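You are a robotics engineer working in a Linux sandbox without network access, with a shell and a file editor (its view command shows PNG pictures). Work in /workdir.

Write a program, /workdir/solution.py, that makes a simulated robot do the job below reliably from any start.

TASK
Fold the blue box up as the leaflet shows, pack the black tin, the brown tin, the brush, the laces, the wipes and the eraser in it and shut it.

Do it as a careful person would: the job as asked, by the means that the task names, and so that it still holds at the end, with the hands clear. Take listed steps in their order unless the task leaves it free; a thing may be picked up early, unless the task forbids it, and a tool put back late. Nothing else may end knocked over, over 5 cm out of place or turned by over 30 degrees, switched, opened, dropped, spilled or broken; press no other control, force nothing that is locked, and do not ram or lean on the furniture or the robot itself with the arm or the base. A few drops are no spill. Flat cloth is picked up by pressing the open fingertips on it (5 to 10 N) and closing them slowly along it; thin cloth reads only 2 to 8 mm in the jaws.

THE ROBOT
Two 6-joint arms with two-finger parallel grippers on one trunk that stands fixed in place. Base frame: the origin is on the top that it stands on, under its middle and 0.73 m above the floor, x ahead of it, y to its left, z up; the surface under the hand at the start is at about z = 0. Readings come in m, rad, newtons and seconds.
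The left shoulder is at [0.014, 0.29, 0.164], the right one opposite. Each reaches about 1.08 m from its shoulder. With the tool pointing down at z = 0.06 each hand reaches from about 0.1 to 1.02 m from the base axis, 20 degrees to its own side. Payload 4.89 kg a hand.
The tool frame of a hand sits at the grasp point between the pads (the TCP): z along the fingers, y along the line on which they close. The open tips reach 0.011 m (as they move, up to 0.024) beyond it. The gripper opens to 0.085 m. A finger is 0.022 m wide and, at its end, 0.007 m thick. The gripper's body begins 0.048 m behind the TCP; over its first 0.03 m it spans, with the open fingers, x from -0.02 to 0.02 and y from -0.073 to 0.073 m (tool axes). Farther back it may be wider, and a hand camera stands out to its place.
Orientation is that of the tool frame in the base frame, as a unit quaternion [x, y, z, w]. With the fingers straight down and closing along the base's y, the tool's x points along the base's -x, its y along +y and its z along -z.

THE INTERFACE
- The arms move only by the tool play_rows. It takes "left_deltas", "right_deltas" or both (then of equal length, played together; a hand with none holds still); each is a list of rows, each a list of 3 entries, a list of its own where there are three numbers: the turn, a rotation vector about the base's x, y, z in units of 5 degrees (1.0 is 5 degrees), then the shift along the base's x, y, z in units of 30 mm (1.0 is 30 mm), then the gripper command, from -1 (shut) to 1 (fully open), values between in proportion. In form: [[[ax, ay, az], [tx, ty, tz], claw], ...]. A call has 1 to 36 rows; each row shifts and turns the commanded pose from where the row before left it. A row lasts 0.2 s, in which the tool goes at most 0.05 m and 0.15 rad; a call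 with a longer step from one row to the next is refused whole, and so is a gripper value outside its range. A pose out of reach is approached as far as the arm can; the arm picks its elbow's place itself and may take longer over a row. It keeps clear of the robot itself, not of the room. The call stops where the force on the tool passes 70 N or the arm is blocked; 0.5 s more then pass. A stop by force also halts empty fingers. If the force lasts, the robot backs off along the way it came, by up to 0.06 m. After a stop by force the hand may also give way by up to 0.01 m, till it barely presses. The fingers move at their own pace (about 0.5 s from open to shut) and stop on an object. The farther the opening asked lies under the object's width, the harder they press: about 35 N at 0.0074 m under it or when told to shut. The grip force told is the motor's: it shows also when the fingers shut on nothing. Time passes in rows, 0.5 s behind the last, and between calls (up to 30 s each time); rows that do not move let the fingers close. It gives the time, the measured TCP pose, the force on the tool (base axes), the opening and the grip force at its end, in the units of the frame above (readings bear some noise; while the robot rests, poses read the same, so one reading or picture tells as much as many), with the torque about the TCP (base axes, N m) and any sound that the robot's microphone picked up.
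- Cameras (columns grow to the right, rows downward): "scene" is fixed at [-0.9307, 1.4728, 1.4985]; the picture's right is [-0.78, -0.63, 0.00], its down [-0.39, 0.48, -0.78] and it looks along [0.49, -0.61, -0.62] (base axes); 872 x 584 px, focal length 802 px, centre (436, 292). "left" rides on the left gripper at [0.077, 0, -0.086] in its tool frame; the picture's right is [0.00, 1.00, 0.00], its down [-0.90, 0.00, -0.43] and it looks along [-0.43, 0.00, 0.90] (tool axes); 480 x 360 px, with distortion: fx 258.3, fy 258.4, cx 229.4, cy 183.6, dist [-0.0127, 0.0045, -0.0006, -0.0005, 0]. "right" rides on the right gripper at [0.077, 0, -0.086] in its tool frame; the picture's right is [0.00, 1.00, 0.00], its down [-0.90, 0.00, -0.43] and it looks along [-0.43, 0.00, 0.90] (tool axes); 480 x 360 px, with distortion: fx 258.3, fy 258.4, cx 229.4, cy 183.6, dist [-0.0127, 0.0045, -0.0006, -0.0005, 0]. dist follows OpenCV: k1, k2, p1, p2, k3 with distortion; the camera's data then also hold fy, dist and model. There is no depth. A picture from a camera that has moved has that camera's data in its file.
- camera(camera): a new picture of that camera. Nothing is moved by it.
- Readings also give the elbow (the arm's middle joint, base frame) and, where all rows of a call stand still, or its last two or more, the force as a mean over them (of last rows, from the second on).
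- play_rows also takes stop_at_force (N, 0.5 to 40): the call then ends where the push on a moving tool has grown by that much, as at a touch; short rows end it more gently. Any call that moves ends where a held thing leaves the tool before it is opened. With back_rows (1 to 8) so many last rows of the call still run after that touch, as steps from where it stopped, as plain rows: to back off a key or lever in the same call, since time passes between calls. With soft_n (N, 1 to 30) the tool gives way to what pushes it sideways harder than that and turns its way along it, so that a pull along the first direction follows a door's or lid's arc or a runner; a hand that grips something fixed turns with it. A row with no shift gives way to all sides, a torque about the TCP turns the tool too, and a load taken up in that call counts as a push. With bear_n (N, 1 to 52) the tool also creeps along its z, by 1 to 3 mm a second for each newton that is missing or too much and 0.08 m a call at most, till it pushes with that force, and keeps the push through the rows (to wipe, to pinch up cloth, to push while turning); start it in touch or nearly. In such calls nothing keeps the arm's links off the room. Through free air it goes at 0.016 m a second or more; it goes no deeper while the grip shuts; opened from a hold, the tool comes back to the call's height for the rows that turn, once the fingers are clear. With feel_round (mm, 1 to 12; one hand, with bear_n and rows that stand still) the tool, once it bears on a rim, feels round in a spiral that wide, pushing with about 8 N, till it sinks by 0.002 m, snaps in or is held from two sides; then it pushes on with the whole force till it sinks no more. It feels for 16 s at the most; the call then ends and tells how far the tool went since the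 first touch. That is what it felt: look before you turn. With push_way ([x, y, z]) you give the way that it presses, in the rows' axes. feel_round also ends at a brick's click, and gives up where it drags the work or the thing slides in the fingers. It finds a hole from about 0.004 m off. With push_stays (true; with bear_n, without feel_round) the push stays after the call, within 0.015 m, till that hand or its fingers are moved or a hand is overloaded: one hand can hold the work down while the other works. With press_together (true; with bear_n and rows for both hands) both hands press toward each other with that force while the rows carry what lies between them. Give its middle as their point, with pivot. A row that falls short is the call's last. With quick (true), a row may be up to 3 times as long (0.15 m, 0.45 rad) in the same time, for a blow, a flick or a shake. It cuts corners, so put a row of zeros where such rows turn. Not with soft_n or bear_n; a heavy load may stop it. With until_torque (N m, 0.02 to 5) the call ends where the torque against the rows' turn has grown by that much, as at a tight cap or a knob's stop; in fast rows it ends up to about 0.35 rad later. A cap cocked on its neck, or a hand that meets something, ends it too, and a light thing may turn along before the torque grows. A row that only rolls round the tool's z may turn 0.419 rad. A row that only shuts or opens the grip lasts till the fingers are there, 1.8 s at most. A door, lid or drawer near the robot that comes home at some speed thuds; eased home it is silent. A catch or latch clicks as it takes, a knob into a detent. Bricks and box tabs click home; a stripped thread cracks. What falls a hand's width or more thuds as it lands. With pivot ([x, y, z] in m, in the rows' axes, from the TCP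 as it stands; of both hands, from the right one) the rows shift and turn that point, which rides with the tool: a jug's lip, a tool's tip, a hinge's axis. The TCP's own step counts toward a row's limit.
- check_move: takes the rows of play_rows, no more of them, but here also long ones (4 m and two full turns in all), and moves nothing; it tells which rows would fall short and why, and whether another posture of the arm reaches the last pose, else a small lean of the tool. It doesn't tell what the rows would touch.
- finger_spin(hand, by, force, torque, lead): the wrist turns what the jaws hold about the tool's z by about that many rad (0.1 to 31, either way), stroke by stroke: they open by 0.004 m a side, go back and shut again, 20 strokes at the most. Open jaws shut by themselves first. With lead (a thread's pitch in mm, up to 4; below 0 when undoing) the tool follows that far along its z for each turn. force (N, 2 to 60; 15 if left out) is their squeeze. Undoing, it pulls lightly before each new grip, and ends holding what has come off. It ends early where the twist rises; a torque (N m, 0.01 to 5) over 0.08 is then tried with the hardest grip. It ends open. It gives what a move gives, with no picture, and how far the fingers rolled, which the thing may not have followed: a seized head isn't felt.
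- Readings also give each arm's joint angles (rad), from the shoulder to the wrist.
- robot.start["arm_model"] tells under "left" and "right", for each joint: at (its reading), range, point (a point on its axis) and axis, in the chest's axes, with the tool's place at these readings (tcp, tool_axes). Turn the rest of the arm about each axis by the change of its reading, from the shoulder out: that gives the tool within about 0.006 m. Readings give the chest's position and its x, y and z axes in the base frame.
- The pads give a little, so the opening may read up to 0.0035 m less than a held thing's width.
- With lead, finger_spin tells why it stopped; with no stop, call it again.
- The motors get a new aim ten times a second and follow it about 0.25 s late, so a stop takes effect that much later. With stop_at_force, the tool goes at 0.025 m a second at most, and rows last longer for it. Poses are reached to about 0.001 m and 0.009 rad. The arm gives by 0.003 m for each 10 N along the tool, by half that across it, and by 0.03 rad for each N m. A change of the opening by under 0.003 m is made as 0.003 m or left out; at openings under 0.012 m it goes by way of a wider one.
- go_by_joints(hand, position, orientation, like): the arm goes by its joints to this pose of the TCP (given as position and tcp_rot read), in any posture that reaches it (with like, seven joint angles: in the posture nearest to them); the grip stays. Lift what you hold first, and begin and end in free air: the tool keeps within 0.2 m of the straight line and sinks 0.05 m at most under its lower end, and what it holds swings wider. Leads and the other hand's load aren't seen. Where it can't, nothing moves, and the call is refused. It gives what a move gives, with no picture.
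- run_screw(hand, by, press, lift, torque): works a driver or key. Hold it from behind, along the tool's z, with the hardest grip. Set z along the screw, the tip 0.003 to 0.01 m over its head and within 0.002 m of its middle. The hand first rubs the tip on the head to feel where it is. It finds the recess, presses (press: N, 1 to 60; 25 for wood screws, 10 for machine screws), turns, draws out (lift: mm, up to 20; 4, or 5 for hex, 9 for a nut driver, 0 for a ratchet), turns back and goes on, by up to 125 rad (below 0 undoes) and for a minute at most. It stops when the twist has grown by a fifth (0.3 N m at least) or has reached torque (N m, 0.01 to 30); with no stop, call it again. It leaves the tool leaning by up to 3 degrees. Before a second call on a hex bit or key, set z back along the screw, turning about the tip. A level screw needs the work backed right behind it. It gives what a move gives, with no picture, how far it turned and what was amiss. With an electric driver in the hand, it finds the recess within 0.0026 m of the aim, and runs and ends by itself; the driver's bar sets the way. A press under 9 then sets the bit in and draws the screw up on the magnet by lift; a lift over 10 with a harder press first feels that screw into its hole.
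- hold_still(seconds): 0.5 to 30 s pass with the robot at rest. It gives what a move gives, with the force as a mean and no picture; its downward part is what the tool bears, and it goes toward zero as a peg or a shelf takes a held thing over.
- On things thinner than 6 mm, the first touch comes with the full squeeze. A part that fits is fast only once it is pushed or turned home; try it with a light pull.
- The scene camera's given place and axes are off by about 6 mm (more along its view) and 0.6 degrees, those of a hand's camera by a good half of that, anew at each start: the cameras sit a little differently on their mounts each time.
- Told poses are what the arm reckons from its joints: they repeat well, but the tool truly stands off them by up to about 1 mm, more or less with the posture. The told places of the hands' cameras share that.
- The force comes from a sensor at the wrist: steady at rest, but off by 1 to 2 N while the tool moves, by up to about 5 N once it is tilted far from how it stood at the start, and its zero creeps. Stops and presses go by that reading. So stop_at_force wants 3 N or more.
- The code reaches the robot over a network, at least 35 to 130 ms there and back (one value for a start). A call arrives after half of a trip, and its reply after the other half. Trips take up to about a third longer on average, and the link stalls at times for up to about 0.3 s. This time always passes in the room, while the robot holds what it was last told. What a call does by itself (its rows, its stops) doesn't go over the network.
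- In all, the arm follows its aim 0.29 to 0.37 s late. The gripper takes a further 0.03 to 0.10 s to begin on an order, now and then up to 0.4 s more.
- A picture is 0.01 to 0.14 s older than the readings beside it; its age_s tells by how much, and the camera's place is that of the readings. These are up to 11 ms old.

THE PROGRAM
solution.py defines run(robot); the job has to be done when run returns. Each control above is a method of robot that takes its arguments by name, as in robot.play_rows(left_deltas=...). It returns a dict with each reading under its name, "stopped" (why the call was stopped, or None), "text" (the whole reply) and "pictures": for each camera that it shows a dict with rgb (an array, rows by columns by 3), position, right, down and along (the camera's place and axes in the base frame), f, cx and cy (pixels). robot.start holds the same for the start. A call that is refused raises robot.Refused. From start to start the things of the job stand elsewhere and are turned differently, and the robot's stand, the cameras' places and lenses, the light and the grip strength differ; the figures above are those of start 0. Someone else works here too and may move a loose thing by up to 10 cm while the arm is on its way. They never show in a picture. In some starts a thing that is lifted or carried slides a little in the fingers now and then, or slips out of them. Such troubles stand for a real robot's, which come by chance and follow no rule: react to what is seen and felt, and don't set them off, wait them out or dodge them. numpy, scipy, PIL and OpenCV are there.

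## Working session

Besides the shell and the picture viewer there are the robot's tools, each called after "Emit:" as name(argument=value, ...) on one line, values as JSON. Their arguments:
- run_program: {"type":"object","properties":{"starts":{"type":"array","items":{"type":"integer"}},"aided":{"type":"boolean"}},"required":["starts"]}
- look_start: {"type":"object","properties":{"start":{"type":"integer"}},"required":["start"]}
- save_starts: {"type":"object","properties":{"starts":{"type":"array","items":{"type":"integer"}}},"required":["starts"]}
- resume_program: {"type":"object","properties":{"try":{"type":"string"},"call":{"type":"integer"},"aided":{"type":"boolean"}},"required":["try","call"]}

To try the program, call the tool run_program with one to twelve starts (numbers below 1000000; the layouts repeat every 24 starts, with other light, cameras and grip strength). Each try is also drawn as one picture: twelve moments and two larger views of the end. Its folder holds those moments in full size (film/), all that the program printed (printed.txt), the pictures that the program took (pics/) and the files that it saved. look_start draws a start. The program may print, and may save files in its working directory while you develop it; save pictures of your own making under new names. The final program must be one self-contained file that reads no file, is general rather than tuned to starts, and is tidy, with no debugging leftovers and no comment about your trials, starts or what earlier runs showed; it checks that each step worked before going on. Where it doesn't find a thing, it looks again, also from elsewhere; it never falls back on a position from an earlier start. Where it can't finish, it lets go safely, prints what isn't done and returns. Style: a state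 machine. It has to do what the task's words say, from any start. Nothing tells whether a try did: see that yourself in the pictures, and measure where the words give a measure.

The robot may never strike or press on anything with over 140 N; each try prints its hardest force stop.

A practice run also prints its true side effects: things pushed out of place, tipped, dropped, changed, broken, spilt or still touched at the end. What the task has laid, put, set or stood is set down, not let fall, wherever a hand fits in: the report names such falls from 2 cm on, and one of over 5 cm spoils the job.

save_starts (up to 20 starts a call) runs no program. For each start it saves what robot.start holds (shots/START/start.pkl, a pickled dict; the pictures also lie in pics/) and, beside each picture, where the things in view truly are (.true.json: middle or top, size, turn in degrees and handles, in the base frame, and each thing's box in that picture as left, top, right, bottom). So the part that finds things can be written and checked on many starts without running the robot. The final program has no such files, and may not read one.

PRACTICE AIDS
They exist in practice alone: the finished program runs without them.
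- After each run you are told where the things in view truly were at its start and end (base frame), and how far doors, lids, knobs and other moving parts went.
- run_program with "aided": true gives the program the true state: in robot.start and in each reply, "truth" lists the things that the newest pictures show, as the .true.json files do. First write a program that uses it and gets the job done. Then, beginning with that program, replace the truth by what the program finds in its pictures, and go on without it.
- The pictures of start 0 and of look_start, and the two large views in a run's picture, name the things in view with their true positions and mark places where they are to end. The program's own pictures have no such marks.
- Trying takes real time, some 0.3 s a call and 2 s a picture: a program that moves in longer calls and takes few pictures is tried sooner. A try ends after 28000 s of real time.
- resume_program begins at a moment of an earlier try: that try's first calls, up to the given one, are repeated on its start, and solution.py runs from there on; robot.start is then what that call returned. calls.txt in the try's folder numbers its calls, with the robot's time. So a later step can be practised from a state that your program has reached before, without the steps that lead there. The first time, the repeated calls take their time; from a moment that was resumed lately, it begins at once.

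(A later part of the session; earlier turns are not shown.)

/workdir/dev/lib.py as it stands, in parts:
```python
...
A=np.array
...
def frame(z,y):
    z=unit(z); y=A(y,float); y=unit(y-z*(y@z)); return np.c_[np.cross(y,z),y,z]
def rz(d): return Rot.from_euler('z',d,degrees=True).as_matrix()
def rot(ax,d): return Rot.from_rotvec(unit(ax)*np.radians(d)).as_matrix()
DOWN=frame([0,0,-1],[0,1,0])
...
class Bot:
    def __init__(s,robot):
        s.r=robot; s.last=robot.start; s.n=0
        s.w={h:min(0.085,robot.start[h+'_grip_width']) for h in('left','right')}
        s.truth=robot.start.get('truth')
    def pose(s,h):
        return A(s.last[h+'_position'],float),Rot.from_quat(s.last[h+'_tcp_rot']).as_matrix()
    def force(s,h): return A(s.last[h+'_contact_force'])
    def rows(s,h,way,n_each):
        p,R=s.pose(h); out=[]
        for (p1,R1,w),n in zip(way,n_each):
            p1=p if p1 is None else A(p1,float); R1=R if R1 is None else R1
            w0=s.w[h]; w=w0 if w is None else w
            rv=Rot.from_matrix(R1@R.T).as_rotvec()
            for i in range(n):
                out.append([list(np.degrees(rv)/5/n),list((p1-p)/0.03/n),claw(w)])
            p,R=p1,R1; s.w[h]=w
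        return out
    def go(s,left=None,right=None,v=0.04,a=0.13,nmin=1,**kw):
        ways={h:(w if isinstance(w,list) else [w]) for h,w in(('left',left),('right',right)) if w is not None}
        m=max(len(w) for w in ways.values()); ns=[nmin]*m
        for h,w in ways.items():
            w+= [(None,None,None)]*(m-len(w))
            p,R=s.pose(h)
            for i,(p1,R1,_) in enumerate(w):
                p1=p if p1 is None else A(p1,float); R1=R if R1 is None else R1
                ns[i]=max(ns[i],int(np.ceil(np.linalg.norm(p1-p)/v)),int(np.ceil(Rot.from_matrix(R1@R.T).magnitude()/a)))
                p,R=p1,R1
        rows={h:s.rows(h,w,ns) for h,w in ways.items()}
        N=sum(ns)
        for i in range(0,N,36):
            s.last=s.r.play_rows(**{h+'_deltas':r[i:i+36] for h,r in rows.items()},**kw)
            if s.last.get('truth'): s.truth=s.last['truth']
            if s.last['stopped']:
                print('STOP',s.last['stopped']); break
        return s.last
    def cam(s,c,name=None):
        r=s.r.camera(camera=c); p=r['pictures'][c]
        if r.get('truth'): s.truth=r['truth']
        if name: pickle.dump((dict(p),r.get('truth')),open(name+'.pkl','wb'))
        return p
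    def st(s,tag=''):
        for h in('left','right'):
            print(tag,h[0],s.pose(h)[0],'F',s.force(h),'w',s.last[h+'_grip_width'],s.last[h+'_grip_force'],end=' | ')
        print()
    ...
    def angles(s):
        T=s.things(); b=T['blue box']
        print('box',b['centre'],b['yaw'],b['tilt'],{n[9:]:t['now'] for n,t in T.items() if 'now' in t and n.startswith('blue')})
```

Emit:
run_program(starts=[1], aided=true)

```text
start 1: the program ran to its end; ended at 13 s after 14 calls; force stops 0; side effects: none; picture: runs/004_start1/film.png
truly, at the start (base frame, m): blue box middle [0.233, -0.122, 0.002], turned -172.0 degrees; black tin middle [0.279, 0.171, 0.011], turned -30.0 degrees; blue box inside top [0.233, -0.124, 0.003], turned -172.0 degrees; brown tin middle [0.19, 0.247, 0.011], turned 170.0 degrees; brush middle [0.269, 0.328, 0.012], turned 156.0 degrees; laces middle [0.019, 0.128, 0.009], turned 82.0 degrees; wipes middle [0.153, 0.163, 0.01], turned -164.0 degrees; eraser middle [0.381, 0.14, 0.009], turned -50.0 degrees; blue box left front ear middle [0.349, 0.007, 0.002], turned to -0.0 degrees (shut 90.0, open 0.0); blue box left side middle [0.365, -0.104, 0.002], turned to 0.0 degrees (shut 90.0, open 0.0); blue box left back ear middle [0.38, -0.216, 0.002], turned to 0.0 degrees (shut 90.0, open 0.0); blue box front wall middle [0.218, -0.01, 0.002], turned to -0.0 degrees (shut 90.0, open 0.0); blue box wall top middle [0.214, 0.02, 0.002], turned to -0.0 degrees (shut 90.0, open 0.0); blue box inner wall middle [0.21, 0.049, 0.002], turned to -0.0 degrees (shut 90.0, open 0.0); blue box back wall middle [0.248, -0.234, 0.002], turned to -0.0 degrees (shut 90.0, open 0.0)
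truly, at the end (base frame, m): blue box middle [0.233, -0.122, 0.002], turned -172.0 degrees; black tin middle [0.279, 0.171, 0.011], turned -30.0 degrees; blue box inside top [0.233, -0.124, 0.003], turned -172.0 degrees; brown tin middle [0.19, 0.247, 0.011], turned 170.0 degrees; brush middle [0.269, 0.328, 0.012], turned 156.0 degrees; laces middle [0.019, 0.128, 0.009], turned 82.0 degrees; wipes middle [0.153, 0.163, 0.01], turned -164.0 degrees; eraser middle [0.381, 0.14, 0.009], turned -50.0 degrees; blue box inner wall middle [0.21, 0.049, 0.002], turned to -0.0 degrees (shut 90.0, open 0.0); blue box left front ear middle [0.349, 0.007, 0.002], turned to -0.0 degrees (shut 90.0, open 0.0); blue box wall top middle [0.214, 0.02, 0.002], turned to -0.0 degrees (shut 90.0, open 0.0); blue box front wall middle [0.218, -0.01, 0.002], turned to -0.0 degrees (shut 90.0, open 0.0); blue box left side middle [0.365, -0.104, 0.002], turned to 0.0 degrees (shut 90.0, open 0.0); blue box right front ear middle [0.086, -0.028, 0.002], turned to -0.0 degrees (shut 90.0, open 0.0)
truly, parts that move: blue box left front ear turns from 90 (shut) to 0 (open) degrees: -0 at the start, -0 to -0 on the way, -0 at the end; blue box left side turns from 90 (shut) to 0 (open) degrees: 0 at the start, 0 to 0 on the way, 0 at the end; blue box left back ear turns from 90 (shut) to 0 (open) degrees: 0 at the start, 0 to 0 on the way, 0 at the end; blue box front wall turns from 90 (shut) to 0 (open) degrees: -0 at the start, -0 to -0 on the way, -0 at the end; blue box wall top turns from 90 (shut) to 0 (open) degrees: -0 at the start, -0 to -0 on the way, -0 at the end; blue box inner wall turns from 90 (shut) to 0 (open) degrees: -0 at the start, -0 to -0 on the way, -0 at the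 end; blue box back wall turns from 90 (shut) to 0 (open) degrees: -0 at the start, -0 to -0 on the way, -0 at the end; blue box right side turns from 90 (shut) to 0 (open) degrees: 0 at the start, 0 to 0 on the way, 0 at the end
.052, 0.052, 0.021], 'yaw': -30.0, 'tilt': 0, 'foot_top_z': [0.0, 0.021]}
{'name': 'blue box inside', 'top': [0.233, -0.124, 0.003], 'size': [0.186, 0.136], 'yaw': -172.0}
{'name': 'brown tin', 'centre': [0.19, 0.247, 0.011], 'size': [0.052, 0.052, 0.021], 'yaw': 170.0, 'tilt': 0, 'foot_top_z': [0.0, 0.021]}
{'name': 'brush', 'centre': [0.269, 0.328, 0.012], 'size': [0.092, 0.032, 0.023], 'yaw': 156.0, 'tilt': 0, 'foot_top_z': [0.0, 0.023]}
{'name': 'laces', 'centre': [0.019, 0.128, 0.009], 'size': [0.075, 0.03, 0.018], 'yaw': 82.0, 'tilt': 0, 'foot_top_z': [0.0, 0.018]}
{'name': 'wipes', 'centre': [0.153, 0.163, 0.01], 'size': [0.066, 0.044, 0.02], 'yaw': -164.0, 'tilt': 0, 'foot_top_z': [0.0, 0.02]}
{'name': 'eraser', 'centre': [0.381, 0.14, 0.009], 'size': [0.052, 0.03, 0.018], 'yaw': -50.0, 'tilt': 0, 'foot_top_z': [0.0, 0.018]}
{'name': 'blue box left lid wing', 'centre': [0.384, -0.328, 0.002], 'handles': [[0.402, -0.338, 0.002]], 'moves': 'turns', 'axis': [0.13, -0.99, 0.0], 'pivot': [0.363, -0.328, 0.002], 'now': 0.0, 'shut_open': [90.0, 0.0]}
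{'name': 'blue box lid flap', 'centre': [0.276, -0.444, 0.002], 'handles': [[0.278, -0.458, 0.002]], 'moves': 'turns', 'axis': [-0.99, -0.13, 0.0], 'pivot': [0.273, -0.422, 0.002], 'now': 0.0, 'shut_open': [90.0, 0.0]}
{'name': 'blue box lid', 'centre': [0.262, -0.341, 0.002], 'moves': 'turns', 'axis': [-0.99, -0.13, 0.0], 'pivot': [0.251, -0.26, 0.002], 'now': 0.0, 'shut_open': [90.0, 0.0]}
{'name': 'blue box left back ear', 'centre': [0.38, -0.216, 0.002], 'handles': [[0.372, -0.24, 0.002]], 'moves': 'turns', 'axis': [-0.99, -0.13, 0.0], 'pivot': [0.376, -0.187, 0.002], 'now': 0.0, 'shut_open': [90.0, 0.0]}
{'name': 'blue box back wall', 'centre': [0.248, -0.234, 0.002], 'moves': 'turns', 'axis': [-0.99, -0.13, 0.0], 'pivot': [0.244, -0.208, 0.002], 'now': -0.0, 'shut_open': [90.0, 0.0]}
{'name': 'blue box right lid wing', 'centre': [0.141, -0.361, 0.002], 'handles': [[0.127, -0.375, 0.002]], 'moves': 'turns', 'axis': [-0.13, 0.99, 0.0], 'pivot': [0.161, -0.355, 0.002], 'now': 0.0, 'shut_open': [90.0, 0.0]}
{'name': 'blue box left side', 'centre': [0.365, -0.104, 0.002], 'moves': 'turns', 'axis': [0.13, -0.99, 0.0], 'pivot': [0.338, -0.108, 0.002], 'now': 0.0, 'shut_open': [90.0, 0.0]}
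{'name': 'blue box right back ear', 'centre': [0.116, -0.251, 0.002], 'handles': [[0.123, -0.273, 0.002]], 'moves': 'turns', 'axis': [-0.99, -0.13, 0.0], 'pivot': [0.111, -0.222, 0.002], 'now': 0.0, 'shut_open': [90.0, 0.0]}
```

```bash
cd /workdir; ls -R runs/004_start1; cat runs/004_start1/calls.txt | cut -c1-200; head -30 runs/004_start1/printed.txt | cut -c1-400
```

```text
runs/004_start1:
a1.pkl
a2.pkl
a3.pkl
a4.pkl
a5.pkl
a6.pkl
a7.pkl
calls.txt
film
film.png
pics
printed.txt
solution.py

runs/004_start1/film:
00_0s.png
01_0s.png
02_5s.png
03_5s.png
04_5s.png
05_11s.png
06_11s.png
07_13s.png
08_13s.png
09_13s.png
10_13s.png
11_13s.png

runs/004_start1/pics:
000_left.json
000_left.png
000_right.json
000_right.png
000_scene.json
000_scene.png
002_right.json
002_right.png
004_right.json
004_right.png
007_right.json
007_right.png
009_right.json
009_right.png
011_right.json
011_right.png
015_right.json
015_right.png
016_scene.json
016_scene.png
1 2.1 s play_rows
2 2.2 s camera
3 3.7 s play_rows
4 3.8 s camera
5 5.5 s play_rows
6 5.5 s camera
7 6.8 s play_rows
8 6.9 s camera
9 9.8 s play_rows
10 9.9 s camera
11 11.4 s play_rows
12 13.2 s play_rows
13 13.3 s camera
14 13.4 s camera
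<class 'list'>
t: 2.1
left_position: [0.4502, 0.3505, 0.3507]
left_tcp_rot: [0.0, 1.0, 0.002, 0.001]
left_contact_force: [-0.7, -0.1, 1.0]
left_ft_torque: [0.0, -0.1, -0.01]
left_grip_width: 0.0851
left_grip_force: 0.1
left_joint angles: [-0.166, -0.283, 0.0, 1.801, 1.52, 1.574, -0.166]
left_elbow: [-0.0559, 0.3929, 0.5721]
right_position: [0.2997, -0.1195, 0.3302]
right_tcp_rot: [-0.001, 0.977, 0.002, -0.214]
right_contact_force: [0.4, -1.8, 0.8]
right_ft_torque: [0.28, 0.03, -0.08]
right_grip_width: 0.0851
right_grip_force: 0.1
right_joint angles: [0.421, -0.119, 0.0, 1.682, 1.168, 1.396, 0.384]
right_elbow: [0.0111, -0.434, 0.5859]
left joints allow a turn about the tool's z of: [2.793, -3.142]
right joints allow a turn about the tool's z of: [2.618, -3.316]
chest position: [0.0, -0.0001, 0.1641]
chest axes: [[1.0, 0.0, 0.0], [0.0, 1.0, 0.0], [0.0, 0.0, 1.0]]
['stopped', 'text', 't', 'left_position', 'left_tcp_rot', 'left_contact_force', 'left_ft_torque', 'left_grip_width', 'left_grip_force', 'left_joint angles', 'left_elbow', 'right_position', 'right_tcp_rot', 'right_contact_force', 'right_ft_torque', 'right_grip_width', 'right_grip_force', 'right_joint angles', 'right_elbow', "left joints allow a turn about the tool's z of", "right joints allow a tur
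box [0.233, -0.122, 0.002] -172.0 0 {'left side': 0.0, 'left back ear': 0.0, 'back wall': -0.0, 'left front ear': -0.0, 'front wall': -0.0, 'wall top': -0.0, 'inner wall': -0.0, 'right side': 0.0}
t: 6.8
left_position: [0.4503, 0.3506, 0.3507]
left_tcp_rot: [0.0, 1.0, 0.0, 0.0]
left_contact_force: [-0.7, 0.0, 0.9]
left_ft_torque: [0.0, -0.1, -0.01]
left_grip_width: 0.0851
```

View /workdir/runs/004_start1/film.png

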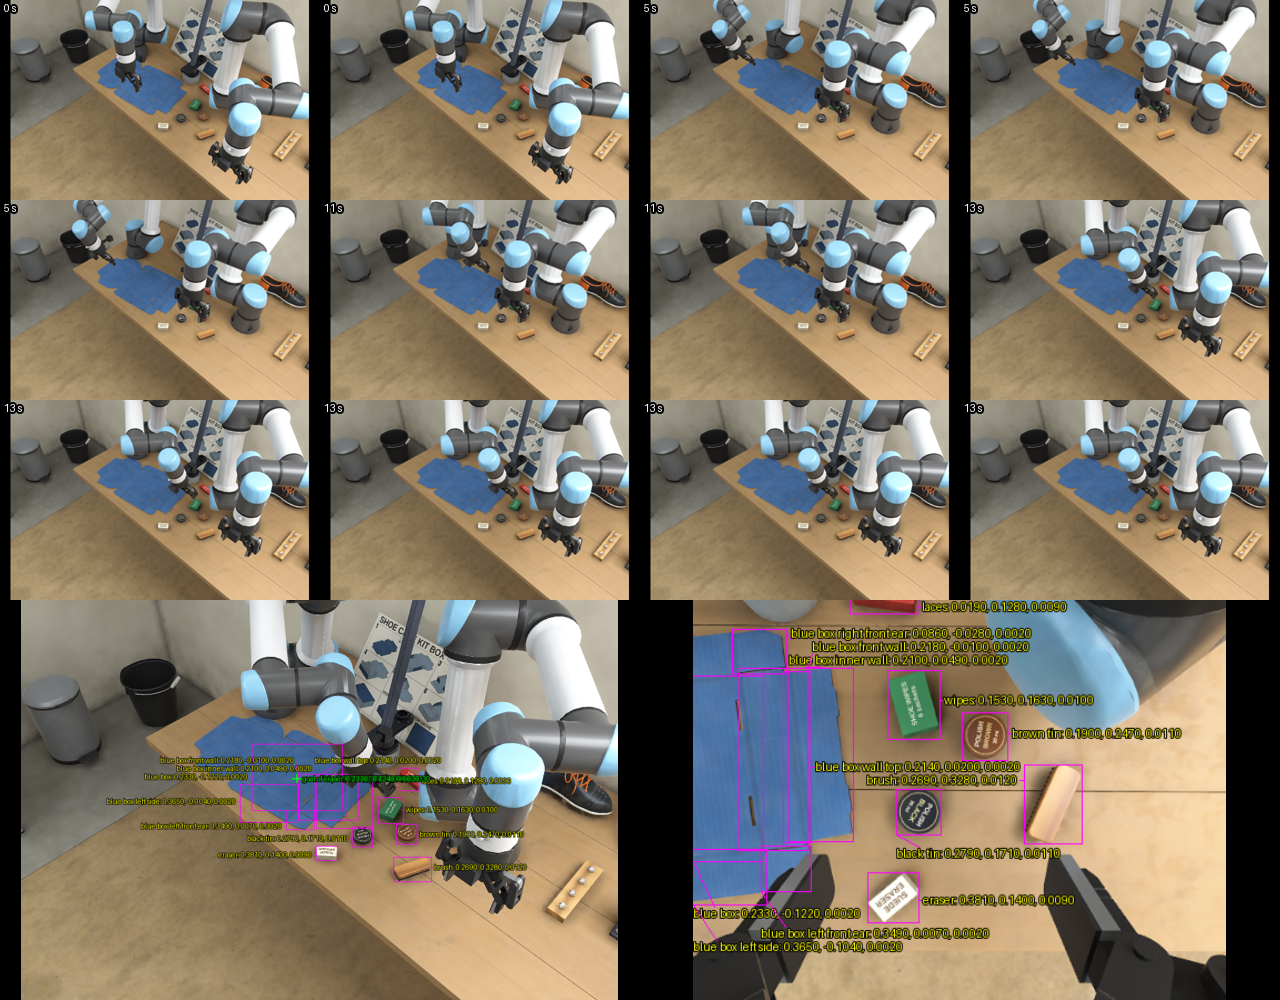

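```bash
cd /workdir; cat > dev/ortho.py <<'E'
import pickle,numpy as np,cv2,sys
def project(p,P):
    d=P-p['position']; z=d@p['along']; x=d@p['right']/z; y=d@p['down']/z
    if 'dist' in p:
        k1,k2,p1,p2,k3=p['dist']; r2=x*x+y*y; g=1+k1*r2+k2*r2*r2+k3*r2**3
        x,y=x*g+2*p1*x*y+p2*(r2+2*x*x),y*g+p1*(r2+2*y*y)+2*p2*x*y
    return np.stack([p['f']*x+p['cx'],p.get('fy',p['f'])*y+p['cy']],-1),z
def ortho(p,c,yaw,xr,yr,res,z=0.003):
    a=np.radians(yaw); xs=np.arange(xr[0],xr[1],res); ys=np.arange(yr[1],yr[0],-res)
    X,Y=np.meshgrid(xs,ys)
    P=np.stack([c[0]+X*np.cos(a)-Y*np.sin(a),c[1]+X*np.sin(a)+Y*np.cos(a),X*0+z],-1)
    uv,zz=project(p,P)
    im=cv2.remap(p['rgb'][...,::-1].copy(),uv[...,0].astype('f4'),uv[...,1].astype('f4'),cv2.INTER_CUBIC)
    for x in np.arange(np.ceil(xr[0]*100),xr[1]*100):
        u=int(round((x/100-xr[0])/res)); cv2.line(im,(u,0),(u,8),(0,255,255),1)
        if x%2==0: cv2.putText(im,str(int(x)),(u-8,22),0,0.4,(0,255,255),1)
    for y in np.arange(np.ceil(yr[0]*100),yr[1]*100):
        v=int(round((yr[1]-y/100)/res)); cv2.line(im,(0,v),(8,v),(0,255,255),1)
        if y%2==0: cv2.putText(im,str(int(y)),(10,v+4),0,0.4,(0,255,255),1)
    return im
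E
cd dev; python3 -c "
from ortho import *
R='../runs/004_start1/'
L=lambda n:pickle.load(open(R+n+'.pkl','rb'))[0]
a=ortho(L('a1'),[0.233,-0.122],-172.3,(-0.18,0.18),(-0.22,0.18),0.0005)
b=ortho(L('a4'),[0.233,-0.122],-172.3,(-0.18,0.18),(-0.0,0.40),0.0005)
cv2.imwrite('/tmp/a.png',np.hstack([a,b]))
"
```

```text
(no output)
```

View /tmp/a.png

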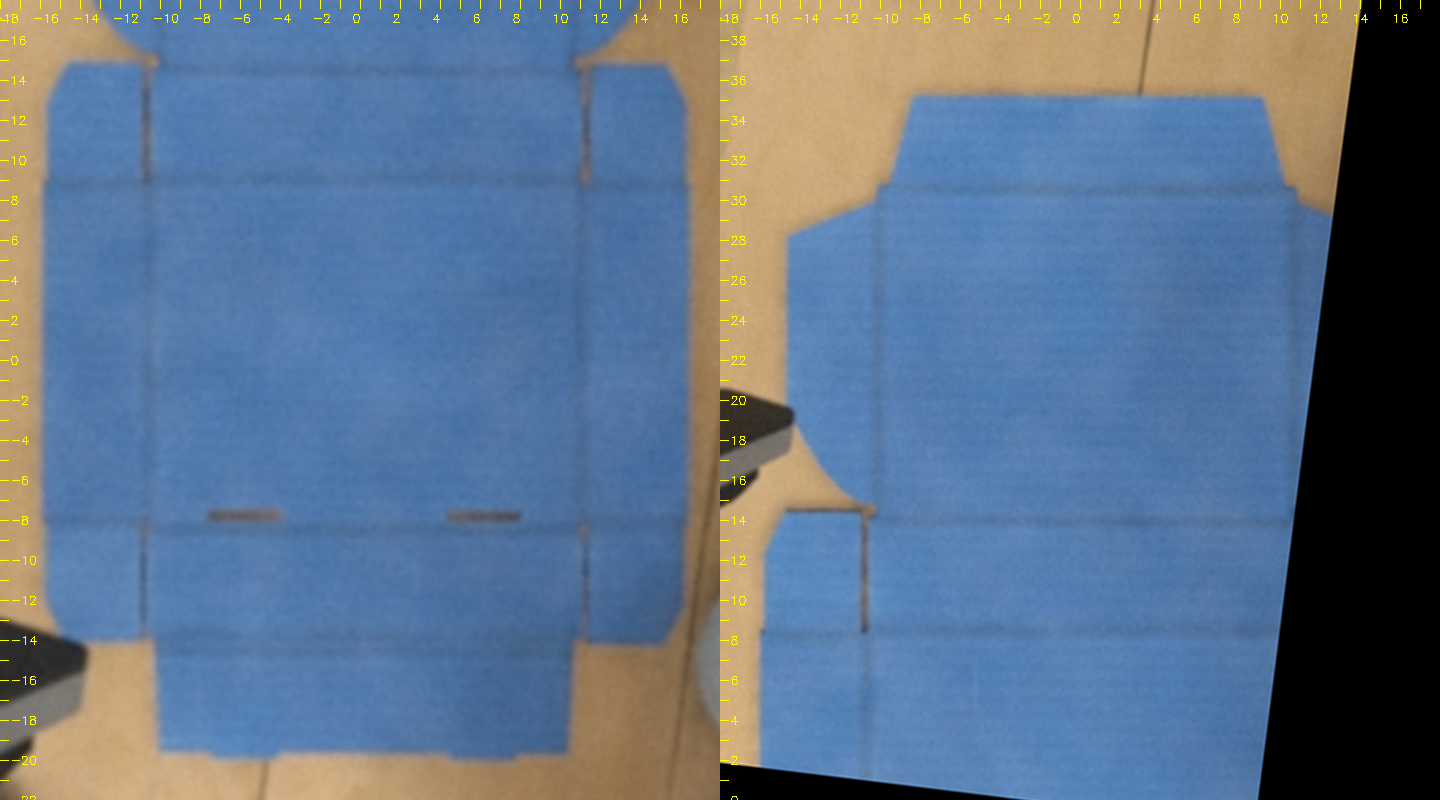

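```bash
cd /workdir && cat > dev/e2.py <<'E'
def run(robot):
    b=Bot(robot)
    c=A([0.233,-0.122,0]); B=rz(-172.3)
    P=lambda x,y,z: c+B@A([x,y,z])
    # right hand: y axis along box x
    RR=frame([0,0,-1],B[:,0])
    if RR[0,0]>0 and False: RR=RR@rz(180)
    print(RR)
    RL=frame(B@A([-0.3,0.3,-1]),B@A([0,-1,0]))
    b.go(left=([0.45,0.35,0.3],None,0),right=([0.40,-0.12,0.2],RR,None))
    # tip heights
    for w in (0.085,0.06,0.04,0.02,0.0):
        b.go(right=([0.39,0.06,0.04],None,w),nmin=4)
        b.go(right=([0.39,0.06,0.0],None,w),v=0.002,stop_at_force=4)
        b.st('w%.3f'%w)
    b.go(right=([0.39,0.06,0.06],None,0.0))
    b.go(right=(P(-0.18,0,0.06),None,0.0))
    b.go(left=(P(0.05,-0.03,0.12),RL,0.0))
    b.go(left=(P(0.05,-0.03,0.035),RL,0.0))
    b.go(left=(P(0.05,-0.03,0.0),RL,0.0),v=0.002,stop_at_force=10)
    b.st('hold')
    b.go(right=(P(-0.18,0,0.03),None,0.0))
    b.go(right=(P(-0.18,0,0.0),None,0.0),v=0.002,stop_at_force=3)
    b.st('table')
    b.cam('scene');b.cam('left');b.cam('right')
E
cat dev/lib.py dev/e2.py > solution.py
```

```text
(no output)
```

Emit:
run_program(starts=[1], aided=true)

```text
start 1: the program ran to its end; ended at 39 s after 21 calls; force stops 0; side effects: kit box is still touched; picture: runs/005_start1/film.png
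truly, at the start (base frame, m): blue box middle [0.233, -0.122, 0.002], turned -172.0 degrees; black tin middle [0.279, 0.171, 0.011], turned -30.0 degrees; blue box inside top [0.233, -0.124, 0.003], turned -172.0 degrees; brown tin middle [0.19, 0.247, 0.011], turned 170.0 degrees; brush middle [0.269, 0.328, 0.012], turned 156.0 degrees; laces middle [0.019, 0.128, 0.009], turned 82.0 degrees; wipes middle [0.153, 0.163, 0.01], turned -164.0 degrees; eraser middle [0.381, 0.14, 0.009], turned -50.0 degrees; blue box left front ear middle [0.349, 0.007, 0.002], turned to -0.0 degrees (shut 90.0, open 0.0); blue box left side middle [0.365, -0.104, 0.002], turned to 0.0 degrees (shut 90.0, open 0.0); blue box left back ear middle [0.38, -0.216, 0.002], turned to 0.0 degrees (shut 90.0, open 0.0); blue box front wall middle [0.218, -0.01, 0.002], turned to -0.0 degrees (shut 90.0, open 0.0); blue box wall top middle [0.214, 0.02, 0.002], turned to -0.0 degrees (shut 90.0, open 0.0); blue box inner wall middle [0.21, 0.049, 0.002], turned to -0.0 degrees (shut 90.0, open 0.0); blue box back wall middle [0.248, -0.234, 0.002], turned to -0.0 degrees (shut 90.0, open 0.0)
truly, at the end (base frame, m): blue box middle [0.233, -0.122, 0.002], turned -172.0 degrees; black tin middle [0.279, 0.171, 0.011], turned -30.0 degrees; blue box inside top [0.233, -0.124, 0.003], turned -172.0 degrees; brown tin middle [0.19, 0.247, 0.011], turned 170.0 degrees; brush middle [0.269, 0.328, 0.012], turned 156.0 degrees; laces middle [0.019, 0.128, 0.009], turned 82.0 degrees; wipes middle [0.153, 0.163, 0.01], turned -164.0 degrees; eraser middle [0.381, 0.14, 0.009], turned -50.0 degrees; blue box left side middle [0.365, -0.104, 0.002], turned to 0.0 degrees (shut 90.0, open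 0.0); blue box right side middle [0.101, -0.14, 0.002], turned to 0.0 degrees (shut 90.0, open 0.0); blue box front wall middle [0.218, -0.01, 0.002], turned to 0.0 degrees (shut 90.0, open 0.0); blue box right front ear middle [0.086, -0.028, 0.002], turned to 0.0 degrees (shut 90.0, open 0.0); blue box left front ear middle [0.349, 0.007, 0.002], turned to 0.0 degrees (shut 90.0, open 0.0); blue box left back ear middle [0.379, -0.216, 0.002], turned to 0.0 degrees (shut 90.0, open 0.0); blue box wall top middle [0.214, 0.02, 0.002], turned to -0.0 degrees (shut 90.0, open 0.0); blue box back wall middle [0.248, -0.234, 0.002], turned to 0.0 degrees (shut 90.0, open 0.0)
truly, parts that move: blue box left front ear turns from 90 (shut) to 0 (open) degrees: -0 at the start, -0 to -0 on the way, 0 at the end; blue box left side turns from 90 (shut) to 0 (open) degrees: 0 at the start, 0 to 0 on the way, 0 at the end; blue box left back ear turns from 90 (shut) to 0 (open) degrees: 0 at the start, 0 to 0 on the way, 0 at the end; blue box front wall turns from 90 (shut) to 0 (open) degrees: -0 at the start, -0 to -0 on the way, 0 at the end; blue box wall top turns from 90 (shut) to 0 (open) degrees: -0 at the start, -0 to -0 on the way, -0 at the end; blue box inner wall turns from 90 (shut) to 0 (open) degrees: -0 at the start, -0 to -0 on the way, -0 at the end; blue box back wall turns from 90 (shut) to 0 (open) degrees: -0 at the start, -0 to -0 on the way, 0 at the end; blue box left lid wing turns from 90 (shut) to 0 (open) degrees: 0 at the start, 0 to 0 on the way, 0 at the end
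[[ 0.134 -0.991  0.   ]
 [-0.991 -0.134  0.   ]
 [ 0.     0.    -1.   ]]
STOP stopped in row 18 (right hand): the force on the tool changed by as much as was asked; the commanded pose now lies on the row's line, as far along as the tool got
w0.085 l [0.4496 0.3499 0.2999] F [-0.1  0.1  0.4] w 0.0 22.0 | w0.085 r [0.3902 0.0601 0.011 ] F [-0.4  0.   1.8] w 0.0851 0.1 | 
STOP stopped in row 13 (right hand): the force on the tool changed by as much as was asked; the commanded pose now lies on the row's line, as far along as the tool got
w0.060 l [0.4496 0.3499 0.2999] F [-0.1  0.   0.6] w 0.0 21.6 | w0.060 r [0.3905 0.0605 0.019 ] F [ 0.8 -0.5  0.8] w 0.0603 0.1 | 
STOP stopped in row 12 (right hand): the force on the tool changed by as much as was asked; the commanded pose now lies on the row's line, as far along as the tool got
w0.040 l [0.4496 0.3499 0.2999] F [-0.1  0.   0.7] w 0.0 22.2 | w0.040 r [0.39   0.0594 0.0226] F [-0.3 -0.2  1.2] w 0.0403 0.4 | 
STOP stopped in row 10 (right hand): the force on the tool changed by as much as was asked; the commanded pose now lies on the row's line, as far along as the tool got
w0.020 l [0.4496 0.3499 0.2999] F [-0.1  0.2  0.7] w 0.0 21.9 | w0.020 r [0.39   0.0598 0.0241] F [-0.6 -0.5  1.1] w 0.0204 0.1 | 
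STOP stopped in row 10 (right hand): the force on the tool changed by as much as was asked; the commanded pose now lies on the row's line, as far along as the tool got
w0.000 l [0.4496 0.3499 0.2999] F [-0.1  0.2  0.6] w 0.0 21.6 | w0.000 r [0.39   0.0601 0.0239] F [-0.6 -0.8  1.3] w 0.0 19.9 | 
STOP stopped in row 8 (left hand): the force on the tool changed by as much as was asked; the commanded pose now lies on the row's line, as far along as the tool got
hold l [ 0.1796 -0.0997  0.0284] F [-1.1 -0.3  2.8] w 0.0 22.1 | hold r [ 0.4108 -0.0979  0.06  ] F [-0.1 -0.7  0.2] w 0.0 20.1 | 
STOP stopped in row 6 (right hand): the force on the tool changed by as much as was asked; the commanded pose now lies on the row's line, as far along as the tool got
table l [ 0.1796 -0.0997  0.0287] F [-1.1 -0.9  1.7] w 0.0 21.7 | table r [ 0.4116 -0.0977  0.0238] F [-0.5 -0.3 -0.1] w 0.0 19.7 |
```

```bash
cd /workdir && cat > dev/e3.py <<'E'
def run(robot):
    b=Bot(robot); b.w={'left':0,'right':0}
    c=A([0.233,-0.122,0]); B=rz(-172.3)
    P=lambda x,y,z: c+B@A([x,y,z])
    loc=lambda h: B.T@(b.pose(h)[0]-c)
    p,R=b.pose('left')
    b.go(left=(p-[0,0,0.003],None,None),right=(P(-0.176,0,0.0243),None,None),nmin=3); b.st('hold')
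    b.go(right=(P(-0.16,0,0.0243),None,None),v=0.001,stop_at_force=3)
    b.st('edge'); print(loc('right'))
    x0=loc('right')[0]
    b.go(right=(P(x0+0.001,0,0.0243),None,None),nmin=2); b.st('press')
    L=0.0535
    for a in (5,10,20,30,45,60,75,90):
        r=np.radians(a)
        z=0.0243+L*np.sin(r)*(1 if a<=30 else 0) if a<=30 else 0.0243+L*0.5
        b.go(right=(P(x0+0.001+L*(1-np.cos(r)),0,z),None,None),v=0.003,nmin=2); b.st('a%d'%a)
        if a in(10,30,60,90): b.cam('left'); b.angles()
    b.cam('scene')
    b.go(right=(P(x0,0,0.06),None,None),v=0.01); b.cam('left'); b.angles()
    robot.hold_still(seconds=10); b.cam('left'); b.angles()
E
cat dev/lib.py dev/e3.py > solution.py; cat runs/005_start1/calls.txt | tail -5
```

```text
17 37.2 s play_rows
18 38.9 s play_rows
19 38.9 s camera
20 39.0 s camera
21 39.1 s camera
```

Emit:
resume_program(try="005_start1", call=18, aided=true)

```text
start 1: the program ran to its end; ended at 69 s after 20 calls; force stops 0; side effects: kit box is still touched; picture: runs/006_start1/film.png
truly, at the start (base frame, m): blue box middle [0.233, -0.122, 0.002], turned -172.0 degrees; black tin middle [0.279, 0.171, 0.011], turned -30.0 degrees; blue box inside top [0.233, -0.124, 0.003], turned -172.0 degrees; brown tin middle [0.19, 0.247, 0.011], turned 170.0 degrees; brush middle [0.269, 0.328, 0.012], turned 156.0 degrees; laces middle [0.019, 0.128, 0.009], turned 82.0 degrees; wipes middle [0.153, 0.163, 0.01], turned -164.0 degrees; eraser middle [0.381, 0.14, 0.009], turned -50.0 degrees; blue box left front ear middle [0.349, 0.007, 0.002], turned to -0.0 degrees (shut 90.0, open 0.0); blue box left side middle [0.365, -0.104, 0.002], turned to 0.0 degrees (shut 90.0, open 0.0); blue box left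 back ear middle [0.38, -0.216, 0.002], turned to 0.0 degrees (shut 90.0, open 0.0); blue box front wall middle [0.218, -0.01, 0.002], turned to -0.0 degrees (shut 90.0, open 0.0); blue box wall top middle [0.214, 0.02, 0.002], turned to -0.0 degrees (shut 90.0, open 0.0); blue box inner wall middle [0.21, 0.049, 0.002], turned to -0.0 degrees (shut 90.0, open 0.0); blue box back wall middle [0.248, -0.234, 0.002], turned to -0.0 degrees (shut 90.0, open 0.0)
truly, at the end (base frame, m): blue box middle [0.231, -0.122, 0.002], turned -172.0 degrees; black tin middle [0.279, 0.171, 0.011], turned -30.0 degrees; blue box inside top [0.231, -0.124, 0.003], turned -172.0 degrees; brown tin middle [0.19, 0.247, 0.011], turned 170.0 degrees; brush middle [0.269, 0.328, 0.012], turned 156.0 degrees; laces middle [0.019, 0.128, 0.009], turned 82.0 degrees; wipes middle [0.153, 0.163, 0.01], turned -164.0 degrees; eraser middle [0.381, 0.14, 0.009], turned -50.0 degrees; blue box left side middle [0.363, -0.105, 0.002], turned to 0.0 degrees (shut 90.0, open 0.0); blue box right side middle [0.099, -0.14, 0.002], turned to 0.0 degrees (shut 90.0, open 0.0); blue box front wall middle [0.216, -0.01, 0.002], turned to 0.0 degrees (shut 90.0, open 0.0); blue box right front ear middle [0.084, -0.028, 0.002], turned to 0.0 degrees (shut 90.0, open 0.0); blue box wall top middle [0.212, 0.02, 0.002], turned to -0.0 degrees (shut 90.0, open 0.0); blue box left front ear middle [0.348, 0.007, 0.002], turned to 0.0 degrees (shut 90.0, open 0.0); blue box left back ear middle [0.378, -0.216, 0.002], turned to 0.0 degrees (shut 90.0, open 0.0); blue box back wall middle [0.246, -0.235, 0.002], turned to 0.0 degrees (shut 90.0, open 0.0)
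truly, parts that move: blue box left front ear turns from 90 (shut) to 0 (open) degrees: -0 at the start, -0 to -0 on the way, 0 at the end; blue box left side turns from 90 (shut) to 0 (open) degrees: 0 at the start, 0 to 0 on the way, 0 at the end; blue box left back ear turns from 90 (shut) to 0 (open) degrees: 0 at the start, 0 to 0 on the way, 0 at the end; blue box front wall turns from 90 (shut) to 0 (open) degrees: -0 at the start, -0 to -0 on the way, 0 at the end; blue box wall top turns from 90 (shut) to 0 (open) degrees: -0 at the start, -0 to -0 on the way, -0 at the end; blue box inner wall turns from 90 (shut) to 0 (open) degrees: -0 at the start, -0 to -0 on the way, -0 at the end; blue box back wall turns from 90 (shut) to 0 (open) degrees: -0 at the start, -0 to -0 on the way, 0 at the end; blue box left lid wing turns from 90 (shut) to 0 (open) degrees: 0 at the start, 0 to 0 on the way, 0 at the end
1792 -0.0996  0.0286] F [-1.8 -1.   2.4] w 0.0 21.4 | edge r [ 0.3957 -0.0999  0.0255] F [-1.7 -1.1  2.2] w 0.0 19.7 | 
[-0.1642 -0.0001  0.0255]
press l [ 0.1792 -0.0999  0.0286] F [-1.9 -1.   2.2] w 0.0 21.6 | press r [ 0.3959 -0.0998  0.0248] F [-0.4 -1.   2.6] w 0.0 20.7 | 
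a5 l [ 0.1791 -0.0997  0.0285] F [-2.3 -0.4  2.2] w 0.0 22.1 | a5 r [ 0.3938 -0.1005  0.0278] F [-0.2 -0.4  0.2] w 0.0 19.8 | 
a10 l [ 0.1791 -0.0997  0.0286] F [-2.2 -0.5  2.1] w 0.0 21.5 | a10 r [ 0.3938 -0.1005  0.0327] F [-0.9 -0.4 -0.2] w 0.0 20.1 | 
box [0.231, -0.122, 0.002] -172.0 0 {'left side': -0.0, 'right side': 0.0, 'front wall': 0.0, 'left front ear': 0.0, 'left back ear': 0.0, 'right front ear': 0.0, 'wall top': -0.0, 'back wall': 0.0}
a20 l [ 0.1791 -0.0998  0.0286] F [-2.2 -0.2  2.2] w 0.0 22.4 | a20 r [ 0.3919 -0.1003  0.0428] F [-0.5  0.4  0. ] w 0.0 20.0 | 
a30 l [ 0.1792 -0.0998  0.0286] F [-2.3 -0.2  2.3] w 0.0 21.9 | a30 r [ 0.3872 -0.101   0.0512] F [-0.3 -0.9 -0.8] w 0.0 20.2 | 
box [0.231, -0.122, 0.002] -172.0 0 {'left side': -0.0, 'right side': 0.0, 'front wall': 0.0, 'right front ear': 0.0, 'left front ear': 0.0, 'left back ear': 0.0, 'wall top': -0.0, 'back wall': 0.0}
a45 l [ 0.1792 -0.0998  0.0286] F [-2.  -0.3  2.3] w 0.0 21.3 | a45 r [ 0.3793 -0.1026  0.0511] F [ 0.  -0.5 -0.3] w 0.0 19.9 | 
a60 l [ 0.1792 -0.0998  0.0286] F [-2.  -0.3  2.3] w 0.0 22.0 | a60 r [ 0.3682 -0.1032  0.0513] F [-0.5 -0.2 -0.5] w 0.0 19.8 | 
box [0.231, -0.122, 0.002] -172.0 0 {'left side': -0.0, 'right side': 0.0, 'front wall': 0.0, 'left front ear': 0.0, 'right front ear': 0.0, 'left back ear': 0.0, 'wall top': -0.0, 'back wall': 0.0}
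a75 l [ 0.1792 -0.0998  0.0286] F [-2.2 -0.4  2.2] w 0.0 21.7 | a75 r [ 0.3551 -0.1057  0.0511] F [-0.6 -0.7 -0.6] w 0.0 20.0 | 
a90 l [ 0.1792 -0.0998  0.0286] F [-1.7 -0.2  2.2] w 0.0 21.4 | a90 r [ 0.3417 -0.1067  0.0505] F [-0.4 -0.3 -0.7] w 0.0 19.9 | 
box [0.231, -0.122, 0.002] -172.0 0 {'left side': 0.0, 'right side': 0.0, 'front wall': 0.0, 'right front ear': 0.0, 'left front ear': 0.0, 'left back ear': 0.0, 'wall top': -0.0, 'back wall': 0.0}
box [0.231, -0.122, 0.002] -172.0 0 {'left side': 0.0, 'right side': 0.0, 'front wall': 0.0, 'right front ear': 0.0, 'wall top': -0.0, 'left front ear': 0.0, 'left back ear': 0.0, 'back wall': 0.0}
box [0.231, -0.122, 0.002] -172.0 0 {'left side': 0.0, 'right side': 0.0, 'front wall': 0.0, 'right front ear': 0.0, 'wall top': -0.0, 'left front ear': 0.0, 'left back ear': 0.0, 'back wall': 0.0}
```

```bash
cd /workdir; head -5 runs/006_start1/printed.txt | cut -c1-300; ls runs/006_start1/pics | head -30
```

```text
hold l [ 0.1794 -0.0995  0.0281] F [-1.2  0.7  8.1] w 0.0 21.9 | hold r [ 0.4071 -0.0992  0.025 ] F [-0.3 -0.8 -0.5] w 0.0 20.3 | 
STOP stopped in row 14 (right hand): the force on the tool changed by as much as was asked; the commanded pose now lies on the row's line, as far along as the tool got
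edge l [ 0.1792 -0.0996  0.0286] F [-1.8 -1.   2.4] w 0.0 21.4 | edge r [ 0.3957 -0.0999  0.0255] F [-1.7 -1.1  2.2] w 0.0 19.7 | 
[-0.1642 -0.0001  0.0255]
press l [ 0.1792 -0.0999  0.0286] F [-1.9 -1.   2.2] w 0.0 21.6 | press r [ 0.3959 -0.0998  0.0248] F [-0.4 -1.   2.6] w 0.0 20.7 | 
032_left.json
032_left.png
036_left.json
036_left.png
039_left.json
039_left.png
043_left.json
043_left.png
044_scene.json
044_scene.png
046_left.json
046_left.png
049_left.json
049_left.png
```

```bash
cd /workdir && python3 - <<'E'
s=open('dev/lib.py').read()
s=s.replace("""        s.truth=robot.start.get('truth')
""","""        s.truth=robot.start.get('truth')
        s.cmd={h:s.pose(h) for h in('left','right')}
""")
s=s.replace("""        p,R=s.pose(h); out=[]""","""        p,R=s.cmd[h]; out=[]""")
s=s.replace("""            p,R=p1,R1; s.w[h]=w
""","""            p,R=p1,R1; s.w[h]=w
        s.cmd[h]=(p,R)
""")
s=s.replace("""            p,R=s.pose(h)
            for i,""","""            p,R=s.cmd[h]
            for i,""")
s=s.replace("""                print('STOP',s.last['stopped']); break
        return s.last""","""                if 'as much as was asked' not in s.last['stopped']: print('STOP',s.last['stopped'])
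                for h in rows: s.cmd[h]=s.pose(h)
                break
        return s.last
    def sync(s,*hs):
        for h in hs: s.cmd[h]=s.pose(h)""")
s=s.replace("""print('box',b['centre'],b['yaw'],b['tilt'],{n[9:]:t['now'] for n,t in T.items() if 'now' in t and n.startswith('blue')})""",
"""print('box',b['centre'],b['yaw'],b['tilt'],' '.join('%s:%g'%(''.join(k[0] for k in n[9:].split()).upper(),t['now']) for n,t in sorted(T.items()) if 'now' in t and n.startswith('blue')))""")
open('dev/lib.py','w').write(s)
E
cat > dev/e4.py <<'E'
def run(robot):
    b=Bot(robot)
    # right hand pointing down, left camera looks at it
    RL=frame([0,-1,-0.0],[1,0,0])
    print(RL)
    RL=rot([1,0,0],-25)@frame([0,-1,0],[-1,0,0]); print(RL)
    RL=frame([0,-1,-0.1],[-1,0,0])
    if RL[2,0]<0: RL=frame([0,-1,-0.1],[1,0,0])
    b.go(left=([0.5,0.3,0.3],None,0.085),right=([0.5,-0.1,0.3],frame([0,0,-1],[1,0,0]),0.085))
    b.go(left=([0.5,0.2,0.25],RL,0.085))
    b.go(left=([0.5,0.07,0.25],RL,0.085),right=([0.5,0.0,0.27],None,0.085))
    b.cam('left','f85')
    b.go(right=(None,None,0.04),nmin=4); b.cam('left','f40')
    b.go(right=(None,None,0.0),nmin=4); b.cam('left','f0'); b.st()
    pickle.dump(b.pose('right'),open('pose.pkl','wb'))
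    b.go(right=(None,DOWN,0.0),nmin=4); b.cam('left','g0'); b.st()
    b.go(left=([0.5,0.17,0.3],RL,0.085));b.cam('left','h0')
    b.go(right=(None,frame([0,0,-1],[1,0,0]),0.0),nmin=4); b.cam('left','h1')
    b.go(right=(None,None,0.085),nmin=4); b.cam('left','h2')
E
cat dev/lib.py dev/e4.py > solution.py
```

```text
(no output)
```

Emit:
run_program(starts=[21])

```text
start 21: the program ran to its end; ended at 25 s after 16 calls; force stops 0; side effects: none; picture: runs/007_start21/film.png
truly, at the start (base frame, m): blue box middle [0.162, -0.181, 0.002], turned 180.0 degrees; black tin middle [0.205, 0.118, 0.011], turned 99.0 degrees; blue box inside top [0.162, -0.183, 0.003], turned 180.0 degrees; brown tin middle [-0.003, 0.111, 0.011], turned 39.0 degrees; brush middle [0.087, 0.097, 0.012], turned 89.0 degrees; laces middle [0.203, 0.328, 0.009], turned -27.0 degrees; wipes middle [-0.006, 0.265, 0.01], turned -140.0 degrees; eraser middle [0.165, 0.243, 0.009], turned -23.0 degrees; blue box left front ear middle [0.295, -0.069, 0.002], turned to -0.0 degrees (shut 90.0, open 0.0); blue box left side middle [0.295, -0.182, 0.002], turned to 0.0 degrees (shut 90.0, open 0.0); blue box inner wall middle [0.162, -0.009, 0.002], turned to -0.0 degrees (shut 90.0, open 0.0); blue box wall top middle [0.162, -0.038, 0.002], turned to -0.0 degrees (shut 90.0, open 0.0); blue box front wall middle [0.162, -0.068, 0.002], turned to -0.0 degrees (shut 90.0, open 0.0)
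truly, at the end (base frame, m): blue box middle [0.162, -0.181, 0.002], turned 180.0 degrees; black tin middle [0.205, 0.118, 0.011], turned 99.0 degrees; blue box inside top [0.162, -0.183, 0.003], turned 180.0 degrees; brown tin middle [-0.003, 0.111, 0.011], turned 39.0 degrees; brush middle [0.087, 0.097, 0.012], turned 89.0 degrees; laces middle [0.203, 0.328, 0.009], turned -27.0 degrees; wipes middle [-0.006, 0.265, 0.01], turned -140.0 degrees; eraser middle [0.165, 0.243, 0.009], turned -23.0 degrees; blue box left front ear middle [0.295, -0.069, 0.002], turned to -0.0 degrees (shut 90.0, open 0.0); blue box left side middle [0.295, -0.182, 0.002], turned to 0.0 degrees (shut 90.0, open 0.0); blue box inner wall middle [0.162, -0.009, 0.002], turned to -0.0 degrees (shut 90.0, open 0.0); blue box wall top middle [0.162, -0.038, 0.002], turned to -0.0 degrees (shut 90.0, open 0.0); blue box front wall middle [0.162, -0.068, 0.002], turned to -0.0 degrees (shut 90.0, open 0.0); blue box left back ear middle [0.294, -0.294, 0.002], turned to 0.0 degrees (shut 90.0, open 0.0)
truly, parts that move: blue box left front ear turns from 90 (shut) to 0 (open) degrees: -0 at the start, -0 to -0 on the way, -0 at the end; blue box left side turns from 90 (shut) to 0 (open) degrees: 0 at the start, 0 to 0 on the way, 0 at the end; blue box inner wall turns from 90 (shut) to 0 (open) degrees: -0 at the start, -0 to -0 on the way, -0 at the end; blue box wall top turns from 90 (shut) to 0 (open) degrees: -0 at the start, -0 to -0 on the way, -0 at the end; blue box front wall turns from 90 (shut) to 0 (open) degrees: -0 at the start, -0 to -0 on the way, -0 at the end; blue box left back ear turns from 90 (shut) to 0 (open) degrees: 0 at the start, 0 to 0 on the way, 0 at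 the end
[[ 0.  1.  0.]
 [ 0.  0. -1.]
 [-1.  0. -0.]]
[[ 0.     -1.      0.    ]
 [ 0.4226  0.     -0.9063]
 [ 0.9063  0.      0.4226]]
 l [0.5004 0.0706 0.2498] F [-2.7 -2.  -1.8] w 0.0853 0.0 |  r [ 0.5007 -0.0002  0.2694] F [-0.4  0.1  0.2] w 0.0 27.5 | 
 l [0.5004 0.0706 0.2499] F [-2.5 -2.  -2. ] w 0.0853 0.1 |  r [0.5007 0.     0.2692] F [-0.1  0.2  0.2] w 0.0 27.5 |
```

```bash
cd /workdir; cat > dev/mont.py <<'E'
import sys,glob,cv2,numpy as np
# usage: mont.py run [pattern] [cols] [scale] [first:last]
run=glob.glob('/workdir/runs/%s*'%sys.argv[1])[0]
pat=sys.argv[2] if len(sys.argv)>2 else '*'
cols=int(sys.argv[3]) if len(sys.argv)>3 else 3
sc=float(sys.argv[4]) if len(sys.argv)>4 else 1
fs=[f for f in sorted(glob.glob(run+'/pics/%s.png'%pat),key=lambda f:int(f.split('/')[-1].split('_')[0])) if '/000_' not in f]
if len(sys.argv)>5: fs=eval('fs[%s]'%sys.argv[5])
W,H=int(480*sc),int(360*sc); ims=[]
for f in fs:
    im=cv2.imread(f)
    if im.shape[1]>480: im=im[:,47:-47]
    im=cv2.resize(im,(W,H),interpolation=cv2.INTER_AREA if im.shape[1]>W else cv2.INTER_CUBIC); cv2.putText(im,f.split('/')[-1][:-4],(4,16),0,0.55,(0,0,255),2); ims.append(im)
while len(ims)%cols: ims.append(np.zeros((H,W,3),'u1'))
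cv2.imwrite('/tmp/a.jpg',np.vstack([np.hstack(ims[i:i+cols]) for i in range(0,len(ims),cols)]),[1,90])
E
python3 dev/mont.py 007 '*' 3 1.2
```

```text
(no output)
```

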